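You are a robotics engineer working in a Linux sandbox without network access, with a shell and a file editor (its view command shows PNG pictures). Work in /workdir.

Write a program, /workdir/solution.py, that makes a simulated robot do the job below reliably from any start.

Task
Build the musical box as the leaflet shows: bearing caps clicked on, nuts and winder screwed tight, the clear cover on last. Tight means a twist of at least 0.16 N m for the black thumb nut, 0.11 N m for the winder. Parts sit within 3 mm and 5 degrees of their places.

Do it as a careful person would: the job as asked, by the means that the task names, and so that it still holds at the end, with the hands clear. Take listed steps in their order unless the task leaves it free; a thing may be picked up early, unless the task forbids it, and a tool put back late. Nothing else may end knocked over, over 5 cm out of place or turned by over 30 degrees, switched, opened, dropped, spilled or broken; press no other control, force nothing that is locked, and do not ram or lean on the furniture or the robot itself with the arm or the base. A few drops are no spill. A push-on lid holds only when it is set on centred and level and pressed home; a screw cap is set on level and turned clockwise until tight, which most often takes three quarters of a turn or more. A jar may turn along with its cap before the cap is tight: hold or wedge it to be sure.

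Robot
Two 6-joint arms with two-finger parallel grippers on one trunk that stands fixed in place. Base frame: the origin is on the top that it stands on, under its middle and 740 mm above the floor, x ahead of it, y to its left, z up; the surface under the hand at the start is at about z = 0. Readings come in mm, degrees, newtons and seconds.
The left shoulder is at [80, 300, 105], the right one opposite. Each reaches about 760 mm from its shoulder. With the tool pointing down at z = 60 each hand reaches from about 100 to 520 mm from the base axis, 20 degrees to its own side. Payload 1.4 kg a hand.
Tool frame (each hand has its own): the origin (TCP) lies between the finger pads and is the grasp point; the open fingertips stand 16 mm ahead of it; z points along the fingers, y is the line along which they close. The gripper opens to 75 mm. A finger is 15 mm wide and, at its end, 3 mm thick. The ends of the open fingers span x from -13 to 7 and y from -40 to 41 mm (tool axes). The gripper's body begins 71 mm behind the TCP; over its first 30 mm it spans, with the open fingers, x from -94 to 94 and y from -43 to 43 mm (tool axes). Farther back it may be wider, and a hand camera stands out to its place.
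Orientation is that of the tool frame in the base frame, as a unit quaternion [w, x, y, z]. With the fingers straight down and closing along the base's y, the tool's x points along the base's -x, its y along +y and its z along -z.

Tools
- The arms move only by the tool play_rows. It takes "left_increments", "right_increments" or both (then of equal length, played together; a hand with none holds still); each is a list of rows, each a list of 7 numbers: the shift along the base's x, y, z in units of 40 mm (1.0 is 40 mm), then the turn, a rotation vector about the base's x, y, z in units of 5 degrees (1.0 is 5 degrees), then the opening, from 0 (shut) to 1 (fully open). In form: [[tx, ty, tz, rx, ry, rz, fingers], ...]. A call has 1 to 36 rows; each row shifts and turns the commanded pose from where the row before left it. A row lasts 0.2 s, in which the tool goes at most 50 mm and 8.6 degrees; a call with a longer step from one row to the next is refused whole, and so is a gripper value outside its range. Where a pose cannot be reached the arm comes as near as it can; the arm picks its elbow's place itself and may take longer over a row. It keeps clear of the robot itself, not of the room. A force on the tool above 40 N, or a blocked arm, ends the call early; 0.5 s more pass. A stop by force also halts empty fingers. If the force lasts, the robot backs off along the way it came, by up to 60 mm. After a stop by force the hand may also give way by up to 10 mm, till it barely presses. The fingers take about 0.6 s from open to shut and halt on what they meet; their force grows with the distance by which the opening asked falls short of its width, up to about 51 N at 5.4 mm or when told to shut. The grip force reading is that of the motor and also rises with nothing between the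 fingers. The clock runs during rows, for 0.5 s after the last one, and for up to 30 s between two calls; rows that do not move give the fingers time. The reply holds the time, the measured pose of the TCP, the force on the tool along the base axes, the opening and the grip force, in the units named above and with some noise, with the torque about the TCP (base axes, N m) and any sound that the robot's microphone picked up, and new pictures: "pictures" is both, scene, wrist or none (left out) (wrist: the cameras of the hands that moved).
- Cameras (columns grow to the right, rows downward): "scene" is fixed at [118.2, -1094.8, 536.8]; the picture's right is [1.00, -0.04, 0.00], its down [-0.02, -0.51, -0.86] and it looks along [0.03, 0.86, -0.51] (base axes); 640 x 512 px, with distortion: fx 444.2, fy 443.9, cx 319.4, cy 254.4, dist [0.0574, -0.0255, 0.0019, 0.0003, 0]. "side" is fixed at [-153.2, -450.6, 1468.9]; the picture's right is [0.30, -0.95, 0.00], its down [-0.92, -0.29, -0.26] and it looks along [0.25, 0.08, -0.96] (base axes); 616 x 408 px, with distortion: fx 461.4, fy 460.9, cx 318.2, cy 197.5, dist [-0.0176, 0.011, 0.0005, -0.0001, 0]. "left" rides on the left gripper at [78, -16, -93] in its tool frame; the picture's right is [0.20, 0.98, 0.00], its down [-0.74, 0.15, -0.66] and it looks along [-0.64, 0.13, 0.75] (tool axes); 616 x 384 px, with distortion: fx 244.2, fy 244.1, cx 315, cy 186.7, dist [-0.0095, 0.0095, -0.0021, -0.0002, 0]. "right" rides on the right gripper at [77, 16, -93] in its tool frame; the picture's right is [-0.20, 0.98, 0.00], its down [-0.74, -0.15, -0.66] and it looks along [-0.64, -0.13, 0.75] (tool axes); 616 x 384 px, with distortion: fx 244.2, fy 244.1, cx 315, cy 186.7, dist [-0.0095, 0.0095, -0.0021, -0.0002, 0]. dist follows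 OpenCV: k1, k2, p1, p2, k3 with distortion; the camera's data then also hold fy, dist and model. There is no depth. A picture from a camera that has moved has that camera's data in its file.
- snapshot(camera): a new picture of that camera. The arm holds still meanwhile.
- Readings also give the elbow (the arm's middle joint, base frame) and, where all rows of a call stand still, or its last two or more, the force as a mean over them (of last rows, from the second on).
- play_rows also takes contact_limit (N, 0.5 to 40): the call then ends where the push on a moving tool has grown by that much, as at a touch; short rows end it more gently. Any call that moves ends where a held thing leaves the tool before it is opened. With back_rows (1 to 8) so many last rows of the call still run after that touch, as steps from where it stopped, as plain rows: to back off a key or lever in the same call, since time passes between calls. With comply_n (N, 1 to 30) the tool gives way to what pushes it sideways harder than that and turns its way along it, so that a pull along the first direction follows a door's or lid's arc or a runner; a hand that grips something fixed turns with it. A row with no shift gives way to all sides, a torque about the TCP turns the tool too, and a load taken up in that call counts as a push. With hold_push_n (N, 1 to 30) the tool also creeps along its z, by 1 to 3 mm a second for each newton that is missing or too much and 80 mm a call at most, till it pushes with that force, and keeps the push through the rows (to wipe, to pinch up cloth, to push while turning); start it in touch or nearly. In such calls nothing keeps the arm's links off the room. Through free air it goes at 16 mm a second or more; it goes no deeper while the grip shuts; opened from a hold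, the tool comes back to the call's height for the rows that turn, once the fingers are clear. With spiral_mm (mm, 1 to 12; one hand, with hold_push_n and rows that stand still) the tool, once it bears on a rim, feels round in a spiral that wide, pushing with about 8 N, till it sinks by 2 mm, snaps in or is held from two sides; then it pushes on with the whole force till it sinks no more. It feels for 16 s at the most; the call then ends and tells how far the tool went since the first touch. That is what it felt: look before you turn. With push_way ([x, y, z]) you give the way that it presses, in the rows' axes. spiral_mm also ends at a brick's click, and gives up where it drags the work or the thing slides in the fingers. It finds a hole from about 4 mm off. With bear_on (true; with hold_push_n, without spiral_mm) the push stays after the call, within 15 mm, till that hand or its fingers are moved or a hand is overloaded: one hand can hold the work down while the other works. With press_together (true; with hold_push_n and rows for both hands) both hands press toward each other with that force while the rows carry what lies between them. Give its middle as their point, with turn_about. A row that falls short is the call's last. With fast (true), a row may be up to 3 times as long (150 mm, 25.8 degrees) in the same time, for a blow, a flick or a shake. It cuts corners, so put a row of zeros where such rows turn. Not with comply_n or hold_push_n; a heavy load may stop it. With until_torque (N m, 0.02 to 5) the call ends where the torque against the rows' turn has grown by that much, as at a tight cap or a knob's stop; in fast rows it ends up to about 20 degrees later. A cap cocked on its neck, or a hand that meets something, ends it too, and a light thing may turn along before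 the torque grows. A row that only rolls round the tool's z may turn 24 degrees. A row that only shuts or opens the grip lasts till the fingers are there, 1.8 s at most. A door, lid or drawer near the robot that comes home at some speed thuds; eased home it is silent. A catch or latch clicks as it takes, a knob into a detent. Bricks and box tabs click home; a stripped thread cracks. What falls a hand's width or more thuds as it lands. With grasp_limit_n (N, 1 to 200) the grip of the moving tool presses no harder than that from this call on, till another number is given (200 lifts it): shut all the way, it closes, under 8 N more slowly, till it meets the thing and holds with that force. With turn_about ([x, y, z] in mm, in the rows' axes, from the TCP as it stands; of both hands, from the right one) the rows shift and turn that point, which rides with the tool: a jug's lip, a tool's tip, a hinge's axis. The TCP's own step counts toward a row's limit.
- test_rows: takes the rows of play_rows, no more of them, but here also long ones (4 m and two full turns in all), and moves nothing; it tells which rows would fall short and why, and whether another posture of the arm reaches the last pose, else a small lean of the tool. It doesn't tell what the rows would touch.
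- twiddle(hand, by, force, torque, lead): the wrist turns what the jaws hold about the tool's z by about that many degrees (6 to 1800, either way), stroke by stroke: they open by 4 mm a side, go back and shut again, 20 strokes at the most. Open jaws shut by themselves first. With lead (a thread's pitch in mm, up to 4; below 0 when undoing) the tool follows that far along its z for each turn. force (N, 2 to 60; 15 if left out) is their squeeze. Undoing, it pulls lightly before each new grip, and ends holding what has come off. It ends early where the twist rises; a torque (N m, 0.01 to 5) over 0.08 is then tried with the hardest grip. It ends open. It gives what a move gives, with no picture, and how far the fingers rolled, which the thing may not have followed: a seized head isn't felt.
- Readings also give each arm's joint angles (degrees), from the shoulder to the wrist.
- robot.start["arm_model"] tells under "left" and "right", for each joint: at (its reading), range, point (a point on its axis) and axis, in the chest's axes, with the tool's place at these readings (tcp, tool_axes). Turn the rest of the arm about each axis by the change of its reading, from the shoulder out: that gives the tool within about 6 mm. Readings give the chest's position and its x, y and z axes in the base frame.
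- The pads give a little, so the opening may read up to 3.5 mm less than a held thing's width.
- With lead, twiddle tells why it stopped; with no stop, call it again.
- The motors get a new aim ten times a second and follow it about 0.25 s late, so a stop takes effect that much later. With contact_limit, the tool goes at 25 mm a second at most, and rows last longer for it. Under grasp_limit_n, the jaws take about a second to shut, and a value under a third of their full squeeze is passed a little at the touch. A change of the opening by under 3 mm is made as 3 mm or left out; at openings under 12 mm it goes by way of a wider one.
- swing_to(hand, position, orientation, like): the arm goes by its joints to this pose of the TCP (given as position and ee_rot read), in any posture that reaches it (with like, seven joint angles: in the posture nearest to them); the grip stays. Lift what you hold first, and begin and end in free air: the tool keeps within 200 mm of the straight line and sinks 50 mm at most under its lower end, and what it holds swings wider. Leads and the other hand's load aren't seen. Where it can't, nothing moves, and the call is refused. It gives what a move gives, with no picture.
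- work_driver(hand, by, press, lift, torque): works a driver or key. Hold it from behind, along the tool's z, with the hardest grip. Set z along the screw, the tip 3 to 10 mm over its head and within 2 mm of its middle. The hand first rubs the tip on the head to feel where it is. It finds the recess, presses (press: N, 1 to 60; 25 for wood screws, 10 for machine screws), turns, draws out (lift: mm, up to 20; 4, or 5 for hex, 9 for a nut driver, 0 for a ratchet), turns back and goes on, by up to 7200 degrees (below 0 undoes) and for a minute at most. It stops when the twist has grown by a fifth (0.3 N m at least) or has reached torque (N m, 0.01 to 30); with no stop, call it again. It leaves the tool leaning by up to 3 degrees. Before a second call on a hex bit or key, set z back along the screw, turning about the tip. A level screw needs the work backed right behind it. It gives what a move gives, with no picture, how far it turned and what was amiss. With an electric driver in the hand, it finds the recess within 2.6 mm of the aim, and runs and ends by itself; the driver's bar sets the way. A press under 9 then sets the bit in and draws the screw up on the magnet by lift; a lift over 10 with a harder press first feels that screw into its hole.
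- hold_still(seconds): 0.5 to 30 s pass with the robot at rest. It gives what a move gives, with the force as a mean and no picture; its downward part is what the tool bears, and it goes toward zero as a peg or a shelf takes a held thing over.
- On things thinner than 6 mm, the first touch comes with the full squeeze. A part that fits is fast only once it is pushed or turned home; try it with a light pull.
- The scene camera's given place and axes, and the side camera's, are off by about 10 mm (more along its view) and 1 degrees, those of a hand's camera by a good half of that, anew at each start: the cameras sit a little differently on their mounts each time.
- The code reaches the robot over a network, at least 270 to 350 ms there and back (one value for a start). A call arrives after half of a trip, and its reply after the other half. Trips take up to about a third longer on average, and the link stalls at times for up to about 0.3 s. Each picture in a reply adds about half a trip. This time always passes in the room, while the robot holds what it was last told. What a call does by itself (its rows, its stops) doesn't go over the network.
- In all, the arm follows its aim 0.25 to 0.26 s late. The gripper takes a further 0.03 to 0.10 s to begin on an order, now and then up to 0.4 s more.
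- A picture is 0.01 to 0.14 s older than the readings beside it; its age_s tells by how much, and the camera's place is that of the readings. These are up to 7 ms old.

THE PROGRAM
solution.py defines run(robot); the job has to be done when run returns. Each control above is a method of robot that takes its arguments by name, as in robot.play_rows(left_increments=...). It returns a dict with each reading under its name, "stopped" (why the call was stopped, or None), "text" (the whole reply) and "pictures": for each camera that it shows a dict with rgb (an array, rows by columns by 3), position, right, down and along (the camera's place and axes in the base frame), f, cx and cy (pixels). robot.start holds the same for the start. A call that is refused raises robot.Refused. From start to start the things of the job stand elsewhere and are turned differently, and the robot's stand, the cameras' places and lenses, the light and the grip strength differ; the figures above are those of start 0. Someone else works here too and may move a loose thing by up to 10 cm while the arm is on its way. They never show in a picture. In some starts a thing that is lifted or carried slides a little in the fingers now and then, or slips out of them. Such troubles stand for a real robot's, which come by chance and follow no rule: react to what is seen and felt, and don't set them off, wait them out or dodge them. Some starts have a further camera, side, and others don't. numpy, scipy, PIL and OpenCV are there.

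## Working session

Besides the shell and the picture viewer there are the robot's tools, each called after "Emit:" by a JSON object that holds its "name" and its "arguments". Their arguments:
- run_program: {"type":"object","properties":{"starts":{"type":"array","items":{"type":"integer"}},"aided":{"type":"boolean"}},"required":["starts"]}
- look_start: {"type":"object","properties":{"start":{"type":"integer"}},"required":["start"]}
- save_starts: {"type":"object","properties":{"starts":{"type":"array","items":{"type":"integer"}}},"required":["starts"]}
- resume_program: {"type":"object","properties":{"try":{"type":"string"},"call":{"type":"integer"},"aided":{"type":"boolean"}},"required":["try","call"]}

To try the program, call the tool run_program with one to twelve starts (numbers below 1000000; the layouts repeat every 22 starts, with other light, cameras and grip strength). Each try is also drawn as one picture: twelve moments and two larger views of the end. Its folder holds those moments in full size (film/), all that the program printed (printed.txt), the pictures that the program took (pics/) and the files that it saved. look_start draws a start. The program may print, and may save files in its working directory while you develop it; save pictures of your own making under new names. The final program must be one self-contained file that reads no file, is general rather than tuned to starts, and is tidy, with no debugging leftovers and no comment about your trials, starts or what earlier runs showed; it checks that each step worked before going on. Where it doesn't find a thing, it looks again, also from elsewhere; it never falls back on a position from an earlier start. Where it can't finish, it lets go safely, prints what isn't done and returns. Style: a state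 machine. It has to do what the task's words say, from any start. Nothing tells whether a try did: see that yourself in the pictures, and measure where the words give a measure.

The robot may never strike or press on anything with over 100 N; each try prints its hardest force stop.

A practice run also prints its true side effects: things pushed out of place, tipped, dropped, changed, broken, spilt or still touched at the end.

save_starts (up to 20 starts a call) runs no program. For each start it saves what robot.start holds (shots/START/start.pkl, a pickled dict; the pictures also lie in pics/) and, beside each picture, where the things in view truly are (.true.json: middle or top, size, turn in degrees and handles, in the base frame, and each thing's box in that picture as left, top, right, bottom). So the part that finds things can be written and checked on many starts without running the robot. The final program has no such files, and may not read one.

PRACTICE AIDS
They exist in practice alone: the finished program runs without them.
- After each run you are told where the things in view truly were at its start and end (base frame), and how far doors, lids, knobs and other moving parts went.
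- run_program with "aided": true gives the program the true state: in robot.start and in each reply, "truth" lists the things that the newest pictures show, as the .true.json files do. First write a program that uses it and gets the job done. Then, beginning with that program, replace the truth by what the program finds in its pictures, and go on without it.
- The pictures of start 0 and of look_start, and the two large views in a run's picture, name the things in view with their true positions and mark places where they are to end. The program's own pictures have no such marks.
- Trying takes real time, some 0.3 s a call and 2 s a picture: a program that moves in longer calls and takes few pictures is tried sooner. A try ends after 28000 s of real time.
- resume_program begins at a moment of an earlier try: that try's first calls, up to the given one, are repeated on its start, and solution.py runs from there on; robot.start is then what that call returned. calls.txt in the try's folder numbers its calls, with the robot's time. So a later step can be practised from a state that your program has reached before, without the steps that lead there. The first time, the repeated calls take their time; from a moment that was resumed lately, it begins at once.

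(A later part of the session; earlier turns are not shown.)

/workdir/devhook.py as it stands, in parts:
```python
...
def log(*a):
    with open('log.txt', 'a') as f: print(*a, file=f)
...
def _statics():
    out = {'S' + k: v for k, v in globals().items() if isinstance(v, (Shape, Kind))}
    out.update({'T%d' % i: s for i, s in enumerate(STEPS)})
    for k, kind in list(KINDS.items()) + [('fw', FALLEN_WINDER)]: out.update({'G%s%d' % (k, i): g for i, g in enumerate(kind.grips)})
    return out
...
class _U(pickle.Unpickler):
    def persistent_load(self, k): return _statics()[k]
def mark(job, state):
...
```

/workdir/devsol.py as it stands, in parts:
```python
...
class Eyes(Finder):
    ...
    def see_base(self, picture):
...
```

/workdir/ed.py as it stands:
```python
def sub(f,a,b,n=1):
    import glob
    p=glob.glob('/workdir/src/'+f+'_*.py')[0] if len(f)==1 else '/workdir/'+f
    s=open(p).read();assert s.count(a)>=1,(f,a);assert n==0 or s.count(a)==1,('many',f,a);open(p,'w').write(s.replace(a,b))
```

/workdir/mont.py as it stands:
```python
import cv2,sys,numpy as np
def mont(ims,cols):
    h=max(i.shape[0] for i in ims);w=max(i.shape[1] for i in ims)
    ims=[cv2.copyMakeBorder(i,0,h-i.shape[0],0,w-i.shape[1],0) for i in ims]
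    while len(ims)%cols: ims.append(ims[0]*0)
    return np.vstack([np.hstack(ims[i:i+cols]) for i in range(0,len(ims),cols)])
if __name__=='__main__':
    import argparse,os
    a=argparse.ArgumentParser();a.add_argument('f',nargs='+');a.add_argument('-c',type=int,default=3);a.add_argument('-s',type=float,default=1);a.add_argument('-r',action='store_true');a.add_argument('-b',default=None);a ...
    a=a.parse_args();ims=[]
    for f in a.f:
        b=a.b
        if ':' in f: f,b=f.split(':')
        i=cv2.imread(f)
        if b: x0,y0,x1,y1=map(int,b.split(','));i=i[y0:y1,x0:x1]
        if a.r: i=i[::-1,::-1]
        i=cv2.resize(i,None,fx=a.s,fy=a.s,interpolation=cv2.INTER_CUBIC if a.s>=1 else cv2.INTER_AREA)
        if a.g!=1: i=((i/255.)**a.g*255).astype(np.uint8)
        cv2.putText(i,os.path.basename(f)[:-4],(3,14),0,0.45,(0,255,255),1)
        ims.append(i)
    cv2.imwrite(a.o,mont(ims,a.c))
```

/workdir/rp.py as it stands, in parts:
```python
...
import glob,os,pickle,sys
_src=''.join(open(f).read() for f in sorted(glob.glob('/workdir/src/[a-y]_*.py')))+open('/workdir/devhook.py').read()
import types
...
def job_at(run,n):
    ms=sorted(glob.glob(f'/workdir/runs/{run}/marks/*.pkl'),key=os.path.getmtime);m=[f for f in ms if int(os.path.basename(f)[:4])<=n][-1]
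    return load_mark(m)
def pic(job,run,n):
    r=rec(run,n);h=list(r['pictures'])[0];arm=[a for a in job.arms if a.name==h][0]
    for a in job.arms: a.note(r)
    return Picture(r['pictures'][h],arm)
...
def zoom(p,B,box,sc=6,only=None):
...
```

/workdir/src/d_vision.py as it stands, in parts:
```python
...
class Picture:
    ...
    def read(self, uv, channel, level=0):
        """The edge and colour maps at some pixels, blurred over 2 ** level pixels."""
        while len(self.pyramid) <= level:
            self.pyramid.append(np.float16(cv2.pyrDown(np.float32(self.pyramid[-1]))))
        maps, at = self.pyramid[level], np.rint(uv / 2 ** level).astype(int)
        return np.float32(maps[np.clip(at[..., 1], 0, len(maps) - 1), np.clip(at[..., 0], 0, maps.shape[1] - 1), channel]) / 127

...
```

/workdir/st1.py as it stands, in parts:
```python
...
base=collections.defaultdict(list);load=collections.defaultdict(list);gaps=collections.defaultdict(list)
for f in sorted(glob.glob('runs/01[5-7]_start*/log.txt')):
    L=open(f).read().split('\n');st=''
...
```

```bash
cd /workdir; grep -n "SITS\|insp" runs/017_start30/log.txt | cut -c1-150 | tail -22; grep '^#4\(1[0-9]\|2[0-9]\|4[3-9]\|5[0-9]\) ' runs/017_start30/log.txt | grep until | sed 's/.*until/until/' | cut -c1-110; ls runs/017_start30; cat > t3.py <<'E'
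exec(open('/workdir/rp.py').read())
run='017_start30';ims=[]
for n in(431,439,461):
    job=job_at(run,n);p=pic(job,run,n);job.eyes.see_base(p);ims.append(zoom(p,job.belief,(200,40,430,220),3,only=['bar']))
cv2.imwrite('v/a.png',np.hstack(ims))
E
python t3.py
```

```text
650:    insp bar sup 0.81 share 0.66 surp 0.7 [0.05 1.   0.  ] [ 0.15 -0.09 -0.13  1.65  0.02  0.34]
653:    insp bar sup 0.82 share 0.59 surp 1.3 [0. 0. 0.] [ 0.11  0.36 -0.09  0.45  2.84  0.72]
697:    insp bar sup 0.81 share 0.62 surp 1.4 [0. 0. 0.] [ 0.66 -0.56 -1.07  1.44  0.68  0.46]
700:    insp bar sup 0.79 share 0.56 surp 1.9 [0. 0. 0.] [ 0.65 -1.   -0.24  0.09  2.12  0.51]
703:    insp bar sup 0.77 share 0.52 surp 0.7 [0. 0. 0.] [-0.04 -0.32 -0.14  0.79 -0.95  1.03]
706:    insp bar sup 0.81 share 0.68 surp 1.3 [0. 0. 0.] [ 0.41 -0.28 -1.79  2.33  0.53  0.47]
709:    insp bar sup 0.82 share 0.58 surp 1.4 [0. 0. 0.] [ 0.29 -0.59  0.02 -0.45  2.55  0.25]
746:    insp bar sup 0.84 share 0.68 surp 0.5 [0. 0. 0.] [ 0.2  -0.21  0.81 -0.51 -0.37 -0.04]
749:    insp bar sup 0.79 share 0.52 surp 1.0 [0. 0. 0.] [-0.35  0.47 -0.53 -0.07 -1.19 -0.04]
752:    insp bar sup 0.82 share 0.51 surp 0.9 [0. 0. 0.] [-0.21 -0.12 -0.55 -0.31 -2.06  0.12]
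755:    insp bar sup 0.81 share 0.66 surp 0.9 [0. 0. 0.] [ 0.08  0.21 -1.03 -1.91  0.01  0.01]
758:    insp bar sup 0.82 share 0.55 surp 0.9 [0. 0. 0.] [-0.17 -0.02 -0.47  0.46 -2.21 -0.46]
796:    insp bar sup 0.83 share 0.85 surp 0.8 [0.84 1.   0.  ] [ 0.1   0.13  3.62 -0.53 -0.61  0.24]
797:    SITS False [-0.1  -0.13  3.62] tilt 0.8
800:    insp bar sup 0.80 share 0.73 surp 2.0 [0.74 1.   0.  ] [-0.38  1.17  1.23 -0.98 -1.74  0.91]
801:    SITS True [ 0.38 -1.17  1.23] tilt 2.0
877:    insp nut sup 0.82 share 0.68 surp 0.8 [0.61 1.   0.  ] [-0.21 -0.39 -0.02 -0.01  1.2  -0.49]
878:    SITS True [0.44 0.02 0.76] tilt 1.2
948:    insp nut sup 0.79 share 0.68 surp 0.5 [0.83 1.   0.21] [-0.31 -0.06  0.15 -0.41  0.07 -0.41]
949:    SITS True [ 0.26 -0.18  2.61] tilt 0.4
989:    insp barrel sup 0.69 share 0.84 surp 0.9 [0.61 1.   0.  ] [ 0.55  0.04 -0.03 -0.43  0.25 -1.6 ]
990:    SITS True [ 0.41 -0.36 -0.03] tilt 0.5
until=0.08 -> p [236.5, -129.0, 83.9] F [0.5, 0.8, -0.8] M [0.02, 0.01, 0.01] gap 37.4 0.1  
until=0.08 -> p [236.7, -129.2, 83.1] F [-0.5, -0.4, -0.7] M [0.0, 0.01, 0.03] gap 37.7 0.1  
until=0.08 -> p [236.1, -128.6, 82.5] F [-1.2, 0.5, 0.4] M [-0.02, -0.01, 0.0] gap 37.7 0.0  
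until=0.08 -> p [237.5, -128.7, 81.2] F [-2.1, 0.7, 1.2] M [0.04, -0.24, -0.01] gap 20.6 49.8 STOP row 24 (rig
until=0.24 -> p [235.2, -126.7, 82.8] F [0.3, 0.1, 2.3] M [-0.03, -0.03, -0.03] gap 20.6 49.7 STOP row 16 (rig
until=0.24 -> p [235.5, -127.3, 83.3] F [0.6, 1.6, 1.4] M [-0.06, 0.22, 0.0] gap 20.6 49.8 STOP row 6 (right h
until=0.08 -> p [237.9, -195.6, 89.0] F [0.7, -0.1, 0.0] M [-0.04, 0.0, 0.02] gap 37.7 0.1  
until=0.08 -> p [237.9, -194.9, 87.3] F [0.1, -0.3, -0.9] M [-0.01, 0.02, 0.0] gap 37.7 0.1  
until=0.08 -> p [237.6, -194.9, 86.6] F [0.1, 0.6, 0.2] M [0.0, -0.04, -0.03] gap 37.7 0.0  
until=0.08 -> p [236.6, -194.5, 86.1] F [-0.1, 0.0, 0.3] M [-0.02, 0.04, -0.02] gap 37.7 0.1  
until=0.08 -> p [237.7, -194.9, 86.5] F [0.6, 0.3, 0.8] M [0.01, 0.01, -0.03] gap 37.7 0.1  
until=0.08 -> p [237.3, -191.0, 83.4] F [1.0, -0.5, 1.2] M [0.07, 0.0, -0.06] gap 20.6 50.2 STOP row 10 (right
until=0.24 -> p [236.3, -191.5, 84.3] F [-0.8, 0.1, 0.1] M [0.02, -0.19, -0.06] gap 20.6 49.9 STOP row 9 (righ
until=0.24 -> p [236.0, -191.2, 85.4] F [0.0, 0.7, 0.2] M [-0.15, 0.06, -0.04] gap 20.6 50.1 STOP row 3 (right
calls.txt
film
film.png
fit
log.txt
marks
pics
printed.txt
rec
solution.pyTraceback (most recent call last):
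  File "/workdir/t3.py", line 1, in <module>
    exec(open('/workdir/rp.py').read())
    ~~~~^^^^^^^^^^^^^^^^^^^^^^^^^^^^^^^
  File "<string>", line 5, in <module>
  File "devsol", line 2362, in <module>
  File "devsol", line 2363, in _P
  File "devsol", line 2360, in _statics
NameError: name 'FALLEN_WINDER' is not defined
```

View /workdir/v/a.png

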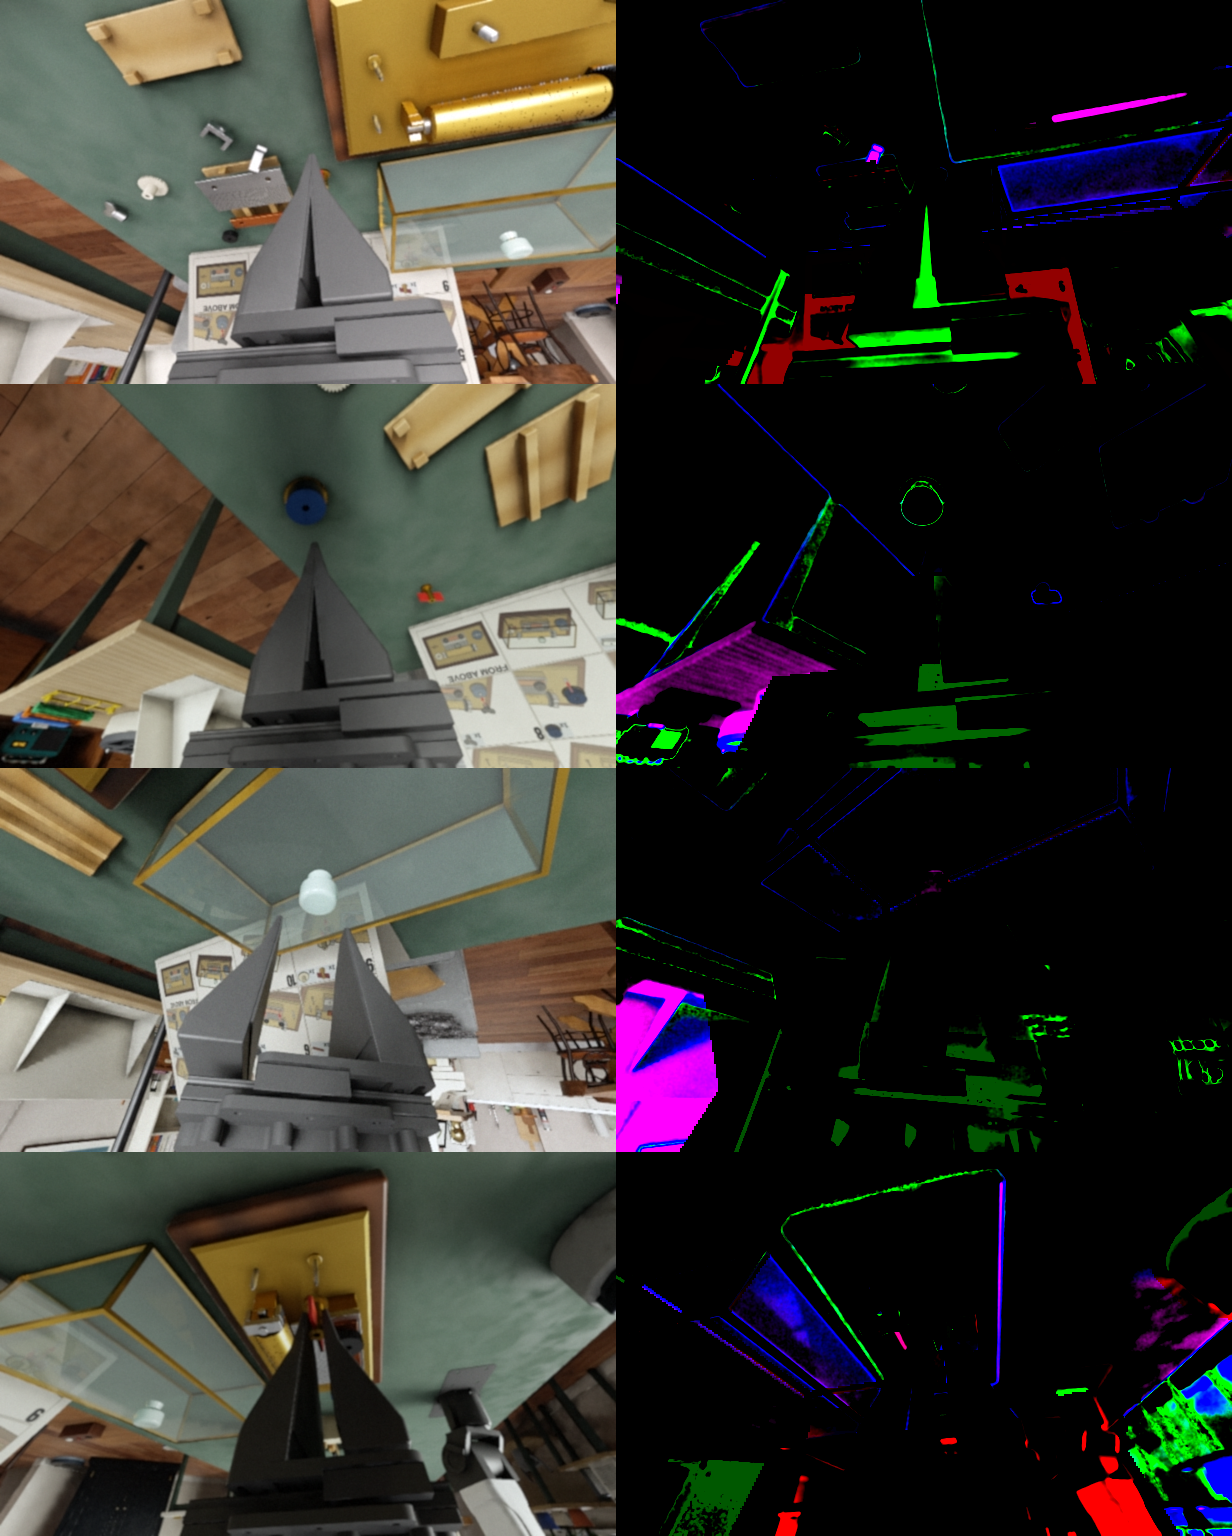

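```bash
cd /workdir; python - <<'E'
from ed import sub
sub('devhook.py',"list(KINDS.items()) + [('fw', FALLEN_WINDER)]","KINDS.items()")
sub('devhook.py',"return _statics()[k]","return _statics().get(k)")
import re,glob,collections,numpy as np
d=collections.defaultdict(list)
for f in sorted(glob.glob('runs/01[5-7]_start*/log.txt')):
    L=open(f).read().split('\n')
    for i,l in enumerate(L):
        m=re.match(r'\s+SITS (\w+) \[(.*)\] tilt (\S+)',l)
        if m: v=[float(x) for x in m[2].split()];d[L[i-1].split()[1]].append('%.1f,%.1f,%.1f/%s'%(*v,m[3]))
for k,v in d.items(): print(k,' '.join(v))
E
```

```text
cylinder 0.9,0.1,-1.9/2.7 -0.5,0.2,-0.6/0.5 0.9,0.0,-1.6/2.3 0.1,-0.2,-0.3/0.2 0.4,-2.1,0.6/0.7 0.2,0.6,0.1/0.1 -0.3,1.4,0.1/0.1 -0.1,0.8,0.1/0.3 0.4,0.1,-0.2/0.1 0.8,-0.3,-0.2/0.3 0.1,0.4,0.7/0.3 -0.1,-0.0,0.9/0.2
brake -0.5,0.2,0.7/0.5 -0.1,-0.2,0.8/1.7
wheel 0.4,-0.2,-2.5/0.2 -0.1,0.2,0.5/0.9 0.1,0.9,0.3/1.0
cover 0.2,-0.3,0.5/0.3 -1.7,-0.2,0.3/0.1
barrel 1.2,-0.3,-0.4/1.1 0.0,-0.8,2.1/0.2 0.2,0.5,-1.2/0.5 0.4,-0.4,-0.0/0.5
winder 0.2,0.5,-0.8/1.8 0.1,-0.1,1.9/1.3 0.2,-0.1,-0.5/2.1
comb 0.0,-0.6,2.4/1.3 0.3,-0.6,1.1/1.9 -0.6,0.6,1.8/0.5 -0.1,-0.1,1.2/2.5 -0.2,-1.5,1.8/1.8 -0.1,1.1,1.6/0.4 -0.5,0.2,2.5/1.1 0.0,-0.7,6.1/12.2 0.6,-0.6,8.3/3.4 0.2,0.1,6.9/6.2 -0.1,-0.3,0.1/1.2
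bar -0.1,-0.2,1.9/4.3 -0.2,-0.6,3.0/1.0 0.6,0.4,1.3/3.2 -0.1,-0.1,3.6/0.8 0.4,-1.2,1.2/2.0
nut 0.4,0.2,0.5/0.6 0.2,-0.5,0.7/0.8 0.3,-0.3,0.2/1.8 0.4,0.0,0.8/1.2 0.3,-0.2,2.6/0.4
cap -0.1,-0.6,1.9/2.7 -0.3,-0.3,-0.6/0.3 0.1,0.2,0.8/1.7 -0.1,-0.3,1.3/1.6 -0.3,0.2,1.2/1.5 -0.9,1.0,2.9/2.7 -0.7,0.6,5.3/2.5 0.5,-1.8,-4.1/1.3 1.1,-1.6,6.5/5.0 -0.1,0.1,-1.1/5.4 0.2,-2.0,1.2/3.5 -0.3,0.3,1.7/2.0 -0.1,-0.5,2.2/2.0 -0.4,0.7,2.3/0.5 -1.1,0.2,-14.2/3.4 -1.0,0.2,-14.7/3.0 -1.1,0.3,-14.5/3.1 -1.2,0.3,-14.3/3.3 -1.4,0.4,-14.0/3.4 -1.1,0.4,-14.3/3.3 -0.4,-0.7,0.9/1.9 -0.1,0.3,1.2/2.3 -0.1,-0.0,0.6/0.4 -0.1,-0.7,2.4/1.4 -0.1,-0.3,0.7/0.7 -0.2,0.3,1.8/1.9
```

```bash
cd /workdir && wc -l src/*.py && cat src/a_*.py src/b_*.py src/c_*.py
```

```text
   153 src/a_geom.py
    99 src/b_shape.py
   202 src/c_models.py
   241 src/d_vision.py
   219 src/e_belief.py
   132 src/f_arm.py
   384 src/g_plan.py
   239 src/h_find.py
    87 src/i_eyes.py
   266 src/j_hands.py
   243 src/k_job.py
  2265 total
import enum
import itertools
import math
import re

import cv2
import numpy as np
from scipy.spatial import ConvexHull
from scipy.spatial.transform import Rotation

# ---------------------------------------------------------------- geometry (mm, degrees)

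X, Y, Z = np.eye(3)
DOWN = np.diag([-1.0, 1.0, -1.0])


def spin(vector):
    return Rotation.from_rotvec(np.asarray(vector, float), degrees=True).as_matrix()


def spin_of(R):
    return Rotation.from_matrix(R).as_rotvec(degrees=True)


def about(axis, angle):
    c, s = math.cos(math.radians(angle)), math.sin(math.radians(angle))
    i, j = (axis + 1) % 3, (axis + 2) % 3
    R = np.eye(3)
    R[i, i], R[i, j], R[j, i], R[j, j] = c, -s, s, c
    return R


def pose(R=None, p=(0, 0, 0)):
    T = np.eye(4)
    T[:3, 3] = p
    if R is not None:
        T[:3, :3] = R
    return T


def shift(x=0.0, y=0.0, z=0.0):
    return pose(None, (x, y, z))


def flat(x, y, z, yaw):
    return pose(about(2, yaw), (x, y, z))


def raised(T, height):
    return shift(z=height) @ T


def turn(axis, angle):
    return pose(about(axis, angle))


def inv(T):
    return pose(T[:3, :3].T, -T[:3, :3].T @ T[:3, 3])


def apply(T, points):
    return np.asarray(points, float) @ T[:3, :3].T + T[:3, 3]


def lowest(T, points):
    points = apply(T, points)
    return points[np.argmin(points[:, 2])]


def twist(six):
    return pose(spin(six[3:]), six[:3])


def twist_of(T):
    return np.r_[T[:3, 3], spin_of(T[:3, :3])]


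def adjoint(T):
    """Carries a small twist from the frame T into the frame that T is given in."""
    A = np.zeros((6, 6))
    A[:3, :3] = A[3:, 3:] = T[:3, :3]
    A[:3, 3:] = np.cross(T[:3, 3], T[:3, :3].T).T * math.pi / 180
    return A


def bearing(v):
    return math.degrees(math.atan2(v[1], v[0]))


def wrap(angle):
    return (angle + 180) % 360 - 180


def angle_between(a, b):
    return math.degrees(math.atan2(np.linalg.norm(np.cross(a, b)), np.dot(a, b)))


def apart(a, b):
    """How many mm and how many degrees two poses are apart."""
    return float(np.linalg.norm(b[:3, 3] - a[:3, 3])), float(np.linalg.norm(spin_of(b[:3, :3] @ a[:3, :3].T)))


def facing(yaw, pitch=0.0):
    """Tool axes: camera behind when looking along yaw, fingers leaning forward by pitch."""
    return about(2, yaw) @ about(1, -pitch) @ DOWN


# ---------------------------------------------------------------- kinematics

JOINT_RANGE = np.array([[-148, 173], [-88, 118], [2, 175], [-88, 88], [2, 178], [-118, 118]], float)
COLUMN = np.array([60.0, -300.0, 105.0])
SHOULDER, UPPER_ARM, FOREARM, WRIST, HAND = 20.0, 264.0, (-60.0, 0.0, 245.0), 74.0, (-44.0, 0.0, -166.0)


def mirrored(T, side):
    """The left arm (side -1) is the mirror image of the right one (side 1)."""
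    m = np.array([1.0, side, 1.0, 1.0])
    return T * np.outer(m, m)


def links(q, side):
    """The frames behind the six joints, and the tool's."""
    steps = [pose(about(2, q[0]), COLUMN), pose(about(1, q[1]), (SHOULDER, 0, 0)), pose(about(1, q[2]), (0, 0, UPPER_ARM)),
             pose(about(1, q[3] - 180), FOREARM), pose(about(0, 90 - q[4]), (0, 0, -WRIST)), pose(about(2, -q[5])),
             pose(DOWN, HAND)]
    frames, T = [], np.eye(4)
    for step in steps:
        T = T @ step
        frames.append(mirrored(T, side))
    return frames


def joints_for(T, side):
    """The joint angles that put the tool at T (one pose or an array of them); NaN where it is out of reach."""
    T = mirrored(T, side)
    x, y, z = np.moveaxis(T[..., :3, :] @ (HAND[0], 0, HAND[2], 1) - COLUMN, -1, 0)
    q0 = np.arctan2(y, x)
    cos, sin = np.cos(q0)[..., None], np.sin(q0)[..., None]
    out, across = cos * T[..., 0, :] + sin * T[..., 1, :], cos * T[..., 1, :] - sin * T[..., 0, :]
    swing, roll = np.arcsin(np.clip(across[..., 2], -1, 1)), np.arctan2(across[..., 0], across[..., 1])
    pitch = np.arctan2(out[..., 2], -T[..., 2, 2])
    r, h = np.hypot(x, y) - SHOULDER - WRIST * np.sin(pitch), z + WRIST * np.cos(pitch)
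    forearm = math.hypot(FOREARM[0], FOREARM[2])
    c = (r * r + h * h - UPPER_ARM ** 2 - forearm ** 2) / (2 * UPPER_ARM * forearm)
    bend = np.where(np.abs(c) < 1, np.arccos(np.clip(c, -1, 1)), np.nan)
    q1 = math.pi / 2 - np.arctan2(h, r) - np.arctan2(forearm * np.sin(bend), UPPER_ARM + forearm * c)
    q2 = bend + math.atan2(-FOREARM[0], FOREARM[2])
    return wrap(np.degrees(np.stack([q0, q1, q2, math.pi - q1 - q2 - pitch, math.pi / 2 - swing, roll], -1)))


def leeway(q):
    """Degrees that the joints have left to their nearest limit."""
    return np.nan_to_num(np.minimum(q - JOINT_RANGE[:, 0], JOINT_RANGE[:, 1] - q).min(-1), nan=-99.0)


# ---------------------------------------------------------------- solid models

def box(x0, x1, y0, y1, z0, z1):
    return np.array([[x, y, z] for x in (x0, x1) for y in (y0, y1) for z in (z0, z1)], float)


def slab(half_x, half_y, z0, z1):
    return box(-half_x, half_x, -half_y, half_y, z0, z1)


def lathe(profile, x=0.0, y=0.0):
    """Corners of a convex body turned about z; profile holds (radius, z) pairs."""
    a = np.arange(24) * math.pi / 12
    return np.vstack([np.c_[x + 1.004 * r * np.cos(a), y + 1.004 * r * np.sin(a), 0 * a + z] for r, z in profile])


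def rod(radius, z0, z1, x=0.0, y=0.0):
    return lathe([(radius, z0), (radius, z1)], x, y)


def prism(outline, y0, y1):
    """Corners of an outline in the x-z plane, drawn out along y."""
    return np.array([[x, y, z] for x, z in outline for y in (y0, y1)], float)


class Shape:
    """A union of convex solids, each with a colour, and points strewn along its edges.

    holes are (x, y, z, radius) of round openings in faces that look up; glass is one more solid, which doesn't show."""

    def __init__(self, solids, holes=(), step=1.5, glass=None):
        self.solids = [np.asarray(corners, float) for _, corners in solids]
        self.colours, self.holes = [colour for colour, _ in solids], holes
        planes, self.first, edges = [], [], []
        for k, v in enumerate(self.solids + ([] if glass is None else [glass])):
            hull = ConvexHull(v)
            eq = hull.equations
            self.first.append(len(planes))
            planes += list(eq[np.unique(np.round(eq, 4) + 0.0, axis=0, return_index=True)[1]])
            for i, (corners, neighbours) in enumerate(zip(hull.simplices, hull.neighbors)):
                for c, j in enumerate(neighbours):
                    cos = eq[i, :3] @ eq[j, :3]
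                    if j > i and cos < 0.99999 and v is not glass:
                        edges.append((v[corners[c - 1]], v[corners[c - 2]], eq[i, :3], eq[j, :3], cos < 0.93, k))
        for k, (x, y, z, radius) in enumerate(holes):
            v = lathe([(radius, z)], x, y)[::2]
            edges += [(v[i - 1], v[i], Z, Z, True, len(solids) + k) for i in range(len(v))]
        rows = []
        for a, b, n1, n2, crease, k in edges:
            length = np.linalg.norm(b - a)
            count = max(1, round(length / max(step, length / 30)))
            weight = min(1.0, length / count / step)
            rows += [np.r_[a + (b - a) * (i + 0.5) / count, (b - a) / length, n1, n2, crease, weight, k] for i in range(count)]
        rows = np.array(rows)
        self.points, self.tangents, self.normals = rows[:, 0:3], rows[:, 3:6], (rows[:, 6:9], rows[:, 9:12])
        self.crease, self.weights, self.owner = rows[:, 12] > 0, rows[:, 13], rows[:, 14].astype(int)
        self.colours = np.array(self.colours + [""] * len(holes))
        self.planes = np.array(planes, np.float32)
        self.corners = np.vstack(self.solids)
        self.bounds = np.array([self.corners.min(0), self.corners.max(0)])
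        self.centre = self.bounds.mean(0)
        self.radius = float(np.linalg.norm(self.corners - self.centre, axis=1).max())
        probes = np.vstack([self.corners, self.points])
        self.probes = probes[np.unique(np.round(probes / 2.5), axis=0, return_index=True)[1]]

    def joined(self, other, T):
        """The union with another shape that is placed at T."""
        solids = [*zip(self.colours, self.solids), *zip(other.colours, (apply(T, solid) for solid in other.solids))]
        return Shape(solids, [*self.holes, *((*apply(T, hole[:3]), hole[3]) for hole in other.holes)])

    def distances(self, points):
        """A lower bound of each point's distance from each solid, negative inside it."""
        return np.maximum.reduceat(np.float32(points) @ self.planes[:, :3].T + self.planes[:, 3], self.first, axis=1)

    def distance(self, points):
        return self.distances(points).min(1)

    def depths(self, origins, rays, slack=0.0, glass=False):
        """After how many of its lengths each ray meets each solid, shrunk by slack; inf where it misses."""
        outside = np.float32(origins) @ self.planes[:, :3].T + (self.planes[:, 3] + np.float32(slack))
        nearing = -np.float32(rays) @ self.planes[:, :3].T
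        nearing[np.abs(nearing) < 1e-6] = 1e-6
        t = outside / nearing
        enter = np.maximum(0, np.maximum.reduceat(np.where(nearing > 0, t, 0), self.first, axis=1))
        leave = np.minimum.reduceat(np.where(nearing > 0, np.inf, t), self.first, axis=1)
        return np.where(enter < leave, enter, np.inf)[:, :None if glass else len(self.solids)]

    def hides(self, points, eye, slack):
        """Which of the points the shape, shrunk by slack, hides from the eye."""
        return self.depths(eye, points - eye, slack).min(1) < 1

    def edges_from(self, eye):
        """The edge points that face the eye, and which of them lie on a solid's outline."""
        front = [((eye - self.points) * n).sum(1) > 0 for n in self.normals]
        outline = front[0] != front[1]
        index = np.nonzero(outline | (front[0] & self.crease))[0]
        return index, outline[index]


# ---------------------------------------------------------------- the gripper

FINGER = {"a": (7.2, -0.5, 13.6), "b": (7.3, 2.5, 14.7), "c": (-4.4, 0.1, 14.9), "d": (-17.2, 0.1, 0.8), "e": (-47.6, 2.2, -32.8),
          "f": (6.7, 3.3, -55.0), "g": (7.3, 7.15, -12.4), "h": (7.1, 22.85, -49.8)}
FINGER_END = np.array([FINGER[k] for k in "abcdg"] + [(-4.4, 2.4, 14.9), (-17.2, 2.6, 0.8), (7.1, 0.6, -12.4), (-28, 0.9, -11.5),
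                                                      (5.5, 0, 16.7), (5.5, 2.5, 16.7), (-3, 0, 16.7), (-3, 2.4, 16.7)])
FINGER_ROOT = np.array([FINGER[k] for k in "efgh"] + [(7.1, 0.6, -12.4), (-28, 0.9, -11.5), (-28, 3, -11.5), (-50, 14, -50),
                                                      (8, 25, -62), (8, 3, -62), (-70, 3, -62), (-70, 18, -62)])
FINGER_SHAPES = {s: Shape([("", FINGER_END * (1, s, 1)), ("", FINGER_ROOT * (1, s, 1))], step=5) for s in (1, -1)}
PALM = Shape([("", np.vstack([box(-94, -60, -45, 45, -100, -47), box(-60, 17, -48, 48, -100, -61)]))], step=8)
CAMERA = Shape([("", prism([(17, -75), (17, -133), (76, -133), (101, -100), (93, -80)], -40, 40))], step=8)
PAD, FULL_GAP, FINGER_ROOM = np.array([1.0, 0.0, 10.0]), 75.0, 7.0


def fingertips(gap):
    return np.vstack([FINGER_END * (1, s, 1) + (0, s * gap / 2, 0) for s in (1, -1)])


def gripper_blockers(gap):
    """The parts of the gripper that hide things from its camera, placed in the tool's frame."""
    return [(FINGER_SHAPES[s], shift(y=s * gap / 2)) for s in (1, -1)] + [(PALM, np.eye(4))]


class FingerLines:
    """The fingers' outlines as their camera sees them when they are wide open."""

    def __init__(self, gap):
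        rows = []
        for s in (1, -1):
            for line in ("ab", "ac", "cd", "de", "bg", "gh"):
                a, b = (np.array(FINGER[k]) * (1, s, 1) + (0, s * gap / 2, 0) for k in line)
                length = np.linalg.norm(b - a)
                outward = (1, 0, 1) if line == "ab" else (0, s if line[0] in "bg" else -s, 0)
                count = max(3, int(length / 1.2))
                rows += [np.r_[a + (b - a) * (i + 0.8) / (count + 0.6), (b - a) / length, outward] for i in range(count)]
        rows = np.array(rows)
        self.points, self.tangents, self.normals = rows[:, :3], rows[:, 3:6], (rows[:, 6:], rows[:, 6:])
        self.weights, self.owner, self.colours = np.ones(len(rows)), np.zeros(len(rows), int), np.array([""])
        self.centre, self.radius = np.zeros(3), -10.0

    def edges_from(self, eye):
        return np.arange(len(self.points)), np.ones(len(self.points), bool)


# ---------------------------------------------------------------- the kit

def pin(radius, z0, z1, place, point):
    return "", lathe([(radius, z0), (radius, z1 - 1.5 * point), (radius - point, z1)], *place)


def axle(radius, x0, x1):
    return rod(radius, x0, x1)[:, [2, 0, 1]]


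PLATE_TOP, BLOCK_TOP, STUD_TOP, ARBOR_TOP, POST_TOP, SLOT = 33.9, 52.3, 73.0, 65.1, 64.0, 55.3
STUDS, POSTS = [(-36.25, 27.12), (-36.25, -37.27)], [(22.2, 61.93), (22.2, -68.09)]
ARBOR, BRAKE_PIN, WHEEL_PIN = (-24.25, 90.5), (-22.16, -92.75), (21.26, -92.8)

BASE = Shape([("walnut", slab(75, 130, 2.4, 21.6)),
              ("brass", np.vstack([slab(61.5, 117, 21.6, 29.5), slab(58.5, 114, 21.6, PLATE_TOP)])),
              ("", box(-48.4, -22.3, -55.2, 45.1, PLATE_TOP, BLOCK_TOP)),
              *[pin(2.5, BLOCK_TOP, STUD_TOP, stud, 1.2) for stud in STUDS], pin(3, PLATE_TOP, ARBOR_TOP, ARBOR, 1.2),
              ("", rod(5.1, PLATE_TOP, 35.9, *BRAKE_PIN)), pin(1.5, 35.9, 63.4, BRAKE_PIN, 0.8), pin(1.5, PLATE_TOP, 55.2, WHEEL_PIN, 0.8),
              *[("", box(x - 8.6, x + 8.6, y - 4, y + 4, PLATE_TOP, SLOT)) for x, y in POSTS],
              *[("", prism([(x + s * u, z) for u, z in ((3.5, SLOT), (8.6, SLOT), (8.6, POST_TOP), (6.85, POST_TOP), (3.5, 60.4))], y - 4, y + 4))
                for x, y in POSTS for s in (1, -1)]])
CYLINDER = Shape([("brass", axle(13.9, -53.9, 49.4)), ("black", axle(17.1, 52.6, 58.7)), ("", axle(4.2, -60, -53.9)),
                  ("steel", axle(2.55, -69.8, -60)), ("steel", axle(2.55, 49.4, 69.8))])
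CAP = Shape([("steel", slab(13.5, 5, 12.1, 17.7)), ("steel", box(9.4, 13.5, -5, 5, 0, 12.1)), ("steel", box(-13.5, -9.4, -5, 5, 0, 12.1)),
             ("steel", rod(2.85, 17.7, 21.2))], step=1)
COMB = Shape([("steel", box(-26.8, -3.4, -50, 50, 0, 6)), ("steel", box(-3.4, 27.5, -49.4, 49.4, 4.4, 5.9))],
             [(-15, y, 6, 3.0) for y in (32.1, -32.1)])
BAR = Shape([("copper", slab(8.7, 46, 0, 4))], [(0, y, 4, 3.15) for y in (32.1, -32.1)])
NUT = Shape([("black", rod(6, 0, 4.2)), ("black", rod(11.7, 4.2, 12.8))], [(0, 0, 12.8, 2.6)], step=1)
BARREL = Shape([("", rod(20.7, 0, 3)), ("blue", rod(18.25, 3, 20.7))], [(0, 0, 20.7, 3.35)])
WING = [(0, 15), (7.8, 15), (15.3, 18.9), (15.8, 25.1), (13, 28.8), (9, 28.7), (0, 25.9)]
WINDER = Shape([("steel", rod(5.8, 0, 15))] + [("steel", prism([(s * x, z) for x, z in WING], -1.5, 1.5)) for s in (1, -1)], step=1)
BRAKE = Shape([("brass", rod(7.5, 0, 2.7)), ("brass", rod(4.5, 2.7, 24)), ("red", slab(15.8, 1.15, 11.3, 23.8))], [(0, 0, 24, 1.6)], step=1)
WHEEL = Shape([("white", rod(16.3, 0, 3.2)), ("white", rod(5.8, 3.2, 18))], [(0, 0, 18, 2.0)], step=1)
COVER = Shape([*[("wire", box(61.7 * s, 65.3 * s, -120, 120, z, z + 2)) for s in (1, -1) for z in (0, 77.5)],
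               *[("wire", box(-65.3, 65.3, 116.4 * s, 120 * s, z, z + 2)) for s in (1, -1) for z in (0, 77.5)],
               *[("wire", box(62 * s, 65.3 * s, 116.7 * t, 120 * t, 0, 79.5)) for s in (1, -1) for t in (1, -1)],
               ("", rod(7.5, 79.5, 88.6)), ("white", rod(11.3, 88.6, 99))], step=3, glass=slab(65, 120, 0, 79.5))
COMB_REST = Shape([("pine", slab(50.3, 45, 0, 3)), *[("pine", box(-50.3, 50.3, 14 * s, 22 * s, 3, 14)) for s in (1, -1)]], step=3)
CYLINDER_REST = Shape([("pine", slab(50.5, 22.6, 0, 3)),
                       *[("pine", box(35.7 * s, 45 * s, 12.6 * t, 20.5 * t, 3, 12.5)) for s in (1, -1) for t in (1, -1)]], step=3)
LEAFLET, LEAFLET_WALL = (Shape([("steel", prism([(0, 0), (4, 0), (160, 263), (156, 265)], -half, half))], step=8,
                               glass=prism([(0, 0), (193, 0), (156, 265)], -half, half)) for half in (210, 520))


def pinch(yaw, pitch, floor, x=0.0, y=0.0):
    """The tool with its pads over (x, y) and the lowest corner of its fingers at the height floor."""
    R = facing(yaw, pitch)
    return pose(R, (x - R[0] @ PAD, y - R[1] @ PAD, floor - (FINGER_END @ R[2]).min()))


class Grip:
    """A way to hold a part: the tool in the part's frame; fitting tells if the part may be set in its place like this.

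    width is what the fingers close on, span what they have to pass on their way down."""

    def __init__(self, tool, width, cost=0.0, fitting=True, span=None):
        self.tool, self.width, self.cost, self.fitting, self.span = tool, width, cost, fitting, span or width

    @property
    def opening(self):
        return min(FULL_GAP, self.span + 2 * FINGER_ROOM)


class Kind:
    """A kind of part. twins are the turns that leave it looking the same, rests the ways in which it may be put on the table,
    each with the leans about its x at which it may be let go, and falls the other ways in which it may come to lie.

    grips suit its rests; pinches (middle, direction, width) are all the places where two fingers can hold it;
    presses are poses in which the fingertips bear on it."""

    def __init__(self, shape, twins, rests, falls, grips, pinches, presses=()):
        self.shape, self.twins, self.rests, self.grips, self.pinches, self.presses = shape, np.array(twins), rests, grips, pinches, presses
        self.lies = [rest for rest, _ in rests] + [raised(T, -lowest(T, shape.corners)[2]) for T in falls]
        for grip in grips:
            near = apply(inv(grip.tool), shape.probes)
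            near = near[(np.abs(near[:, 0]) < 12) & (near[:, 2] < 28)]
            grip.span = max(grip.width, 2 * np.abs(near[:, 1]).max()) if shape is not COVER else grip.width


def upright_grips(width, floor, yaws, pitches, fitting, place=(0, 0), cost=0.0):
    return [Grip(pinch(yaw, pitch, floor, *place), width, cost + abs(pitch) / 15, abs(pitch) <= fitting) for yaw in yaws for pitch in pitches]


def lying_cap_grips():
    """Across the whole cap, or else along one of its legs."""
    across = [Grip(inv(CAP_LYING) @ pinch(yaw, pitch, 1.5, 0, 1), 27, abs(pitch) / 20, False)
              for yaw in (90, -90) for pitch in (0, 15, 28, 44, -15, -28)]
    return across + [Grip(inv(CAP_LYING) @ turn(2, yaw) @ pinch(0, pitch, 1.5, -12.5 if pitch > 0 else 12.5, 1.65 * side), 17.7, 8, False)
                     for yaw, side in ((0, 1), (180, -1)) for pitch in (0, 20, 30, 40, -15, -28)]


def all_round(height, width):
    return [((0, 0, height), about(2, yaw)[:, 1], width) for yaw in range(0, 180, 15)]


ROUND, HALF, OVER = [turn(2, a) for a in range(0, 360, 15)], [turn(2, 0), turn(2, 180)], turn(0, 180)
STANDING, LEANS = [(np.eye(4), [0])], (0, 10, 20, 30, 40, -12, -25)
CAP_LYING = shift(z=5) @ turn(0, 90) @ shift(z=-10.5)
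WINDER_LYING = shift(z=5.8) @ turn(0, 106) @ shift(z=-14.5)
KINDS = {
    "cylinder": Kind(CYLINDER, [turn(0, a) for a in range(0, 360, 10)], [(shift(z=15.2) @ turn(1, -1.7), [0])], [],
                     upright_grips(28, -10, (0, 180), (0, 10, 20, -12), 20), [((x, 0, 0), Y, 28) for x in (0, -30, 28)]),
    "cap": Kind(CAP, HALF, [(np.eye(4), [0, -8, 8, -16, 16]), (CAP_LYING, [0])], [turn(1, 90), turn(1, 162)],
                upright_grips(27, 7, (90,), (0, 15), 15, (0, 2.5)) + upright_grips(27, 5, (90,), (28, -15), 0) + lying_cap_grips(),
                [((0, 0, 10), X, 27), ((0, 0, 15), Y, 10), ((11.5, 0, 9), Y, 10), ((12.5, 0, 8.85), Z, 17.7), ((11.45, 0, 2), X, 4.1)],
                upright_grips(0, 17.7, (90,), (0, 10, 20), 0, (0, 3.5))),
    "comb": Kind(COMB, [np.eye(4)], STANDING, [OVER], upright_grips(54.3, 0.4, (90, -90), (0, 8, -8, 18), 8, (0.35, 0)),
                 [((0.35, y, 4.5), X, 54.3) for y in (0, 32, -32)] + [((-19, y, 3), Z, 6) for y in (0, 44, -44)],
                 upright_grips(0, 6, (0, 20, -20, 180), (0, 10, 20), 0, (-17, 0))),
    "bar": Kind(BAR, HALF + [T @ shift(z=4) @ OVER for T in HALF], STANDING, [turn(1, 90)],
                upright_grips(17.4, -1.8, (90,), (0, 8, -8, 18), 8) + upright_grips(17.4, 0.3, (90,), (0, 8, -8), 8, cost=1),
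                [((0, y, 2), X, 17.4) for y in (0, 20, 36)] + [((0, y, 2), Z, 4) for y in (0, 22, 41)],
                upright_grips(0, 4, (0, 20, -20), (0, 10, 20), 0)),
    "nut": Kind(NUT, ROUND, STANDING, [turn(0, 90), OVER], upright_grips(22.5, 3.5, (0,), LEANS, 12),
                [((0, 0, 8.5), Y, 22.5), ((0, 0, 6.4), Z, 12.8)]),
    "barrel": Kind(BARREL, ROUND, STANDING, [turn(0, 98), OVER], upright_grips(36, 7, (0,), LEANS, 12),
                   [((0, 0, 13), Y, 36), ((0, 0, 1.5), Y, 41.4), ((8, 0, 10.35), Z, 20.7)]),
    "winder": Kind(WINDER, HALF, STANDING, [WINDER_LYING], upright_grips(31.6, 13, (90,), (0, 15, -15), 15),
                   all_round(7, 11.6) + [((0, 0, 22), X, 31.6)]),
    "brake": Kind(BRAKE, HALF, STANDING, [turn(0, 97), OVER], upright_grips(9, 9, (0,), LEANS, 12),
                  all_round(1.35, 15) + [((0, 0, 13), Y, 9), ((0, 0, 17.5), X, 31.6), ((0, 0, 12), Z, 24)]),
    "wheel": Kind(WHEEL, ROUND, STANDING, [turn(0, 125), OVER], upright_grips(11.6, 5.5, (0,), LEANS, 12),
                  [((0, 0, 12), Y, 11.6), ((0, 0, 1.6), Y, 32.6), ((0, 0, 9), Z, 18)]),
    "cover": Kind(COVER, HALF, STANDING, [], upright_grips(22, 85, range(0, 180, 15), (0, 10, 20, 30), 30), all_round(93, 22)),
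}


class Thread:
    """How a part is screwed on: the pitch, the turn after which it feels the same to the fingers, and the twist to reach."""

    def __init__(self, pitch, period, torque):
        self.pitch, self.period, self.torque = pitch, period, torque


class Step:
    """A step of the leaflet. seat is the part's place on the base; from the height entry on, the base guides it;
    drop is how far above its seat the hand may have to leave it, over the height at which it is brought there."""

    def __init__(self, name, seat, entry, drop=0.0, over=None, clicks=False, thread=None):
        self.name, self.seat, self.entry, self.drop, self.clicks, self.thread = name, seat, entry, drop, clicks, thread
        self.over = over or entry + 15
        self.seats = [seat @ turn(2, yaw) for yaw in range(0, 180 if name == "winder" else 1, 10)]


STEPS = [Step("cylinder", flat(22.2, -2.7, 57.9, 90), 10, over=28),
         *[Step("cap", shift(*post, 51.9), 12.1, 3, clicks=True) for post in POSTS],
         Step("comb", shift(-21.5, -5.07, BLOCK_TOP), 20.7, 16),
         Step("bar", shift(-36.25, -5.07, 58.3), 14.7, 3),
         *[Step("nut", shift(*stud, 62.3), 10.7, 5.7, thread=Thread(0.8, 45, 0.24)) for stud in STUDS],
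         Step("barrel", shift(*ARBOR, PLATE_TOP), 31.2),
         Step("winder", shift(*ARBOR, 55), 10.1, 5, thread=Thread(1.0, 180, 0.17)),
         Step("brake", flat(*BRAKE_PIN, 35.9, 90), 27.5),
         Step("wheel", shift(*WHEEL_PIN, PLATE_TOP), 21.3),
         Step("cover", shift(z=21.6), 12.3, over=80)]
```

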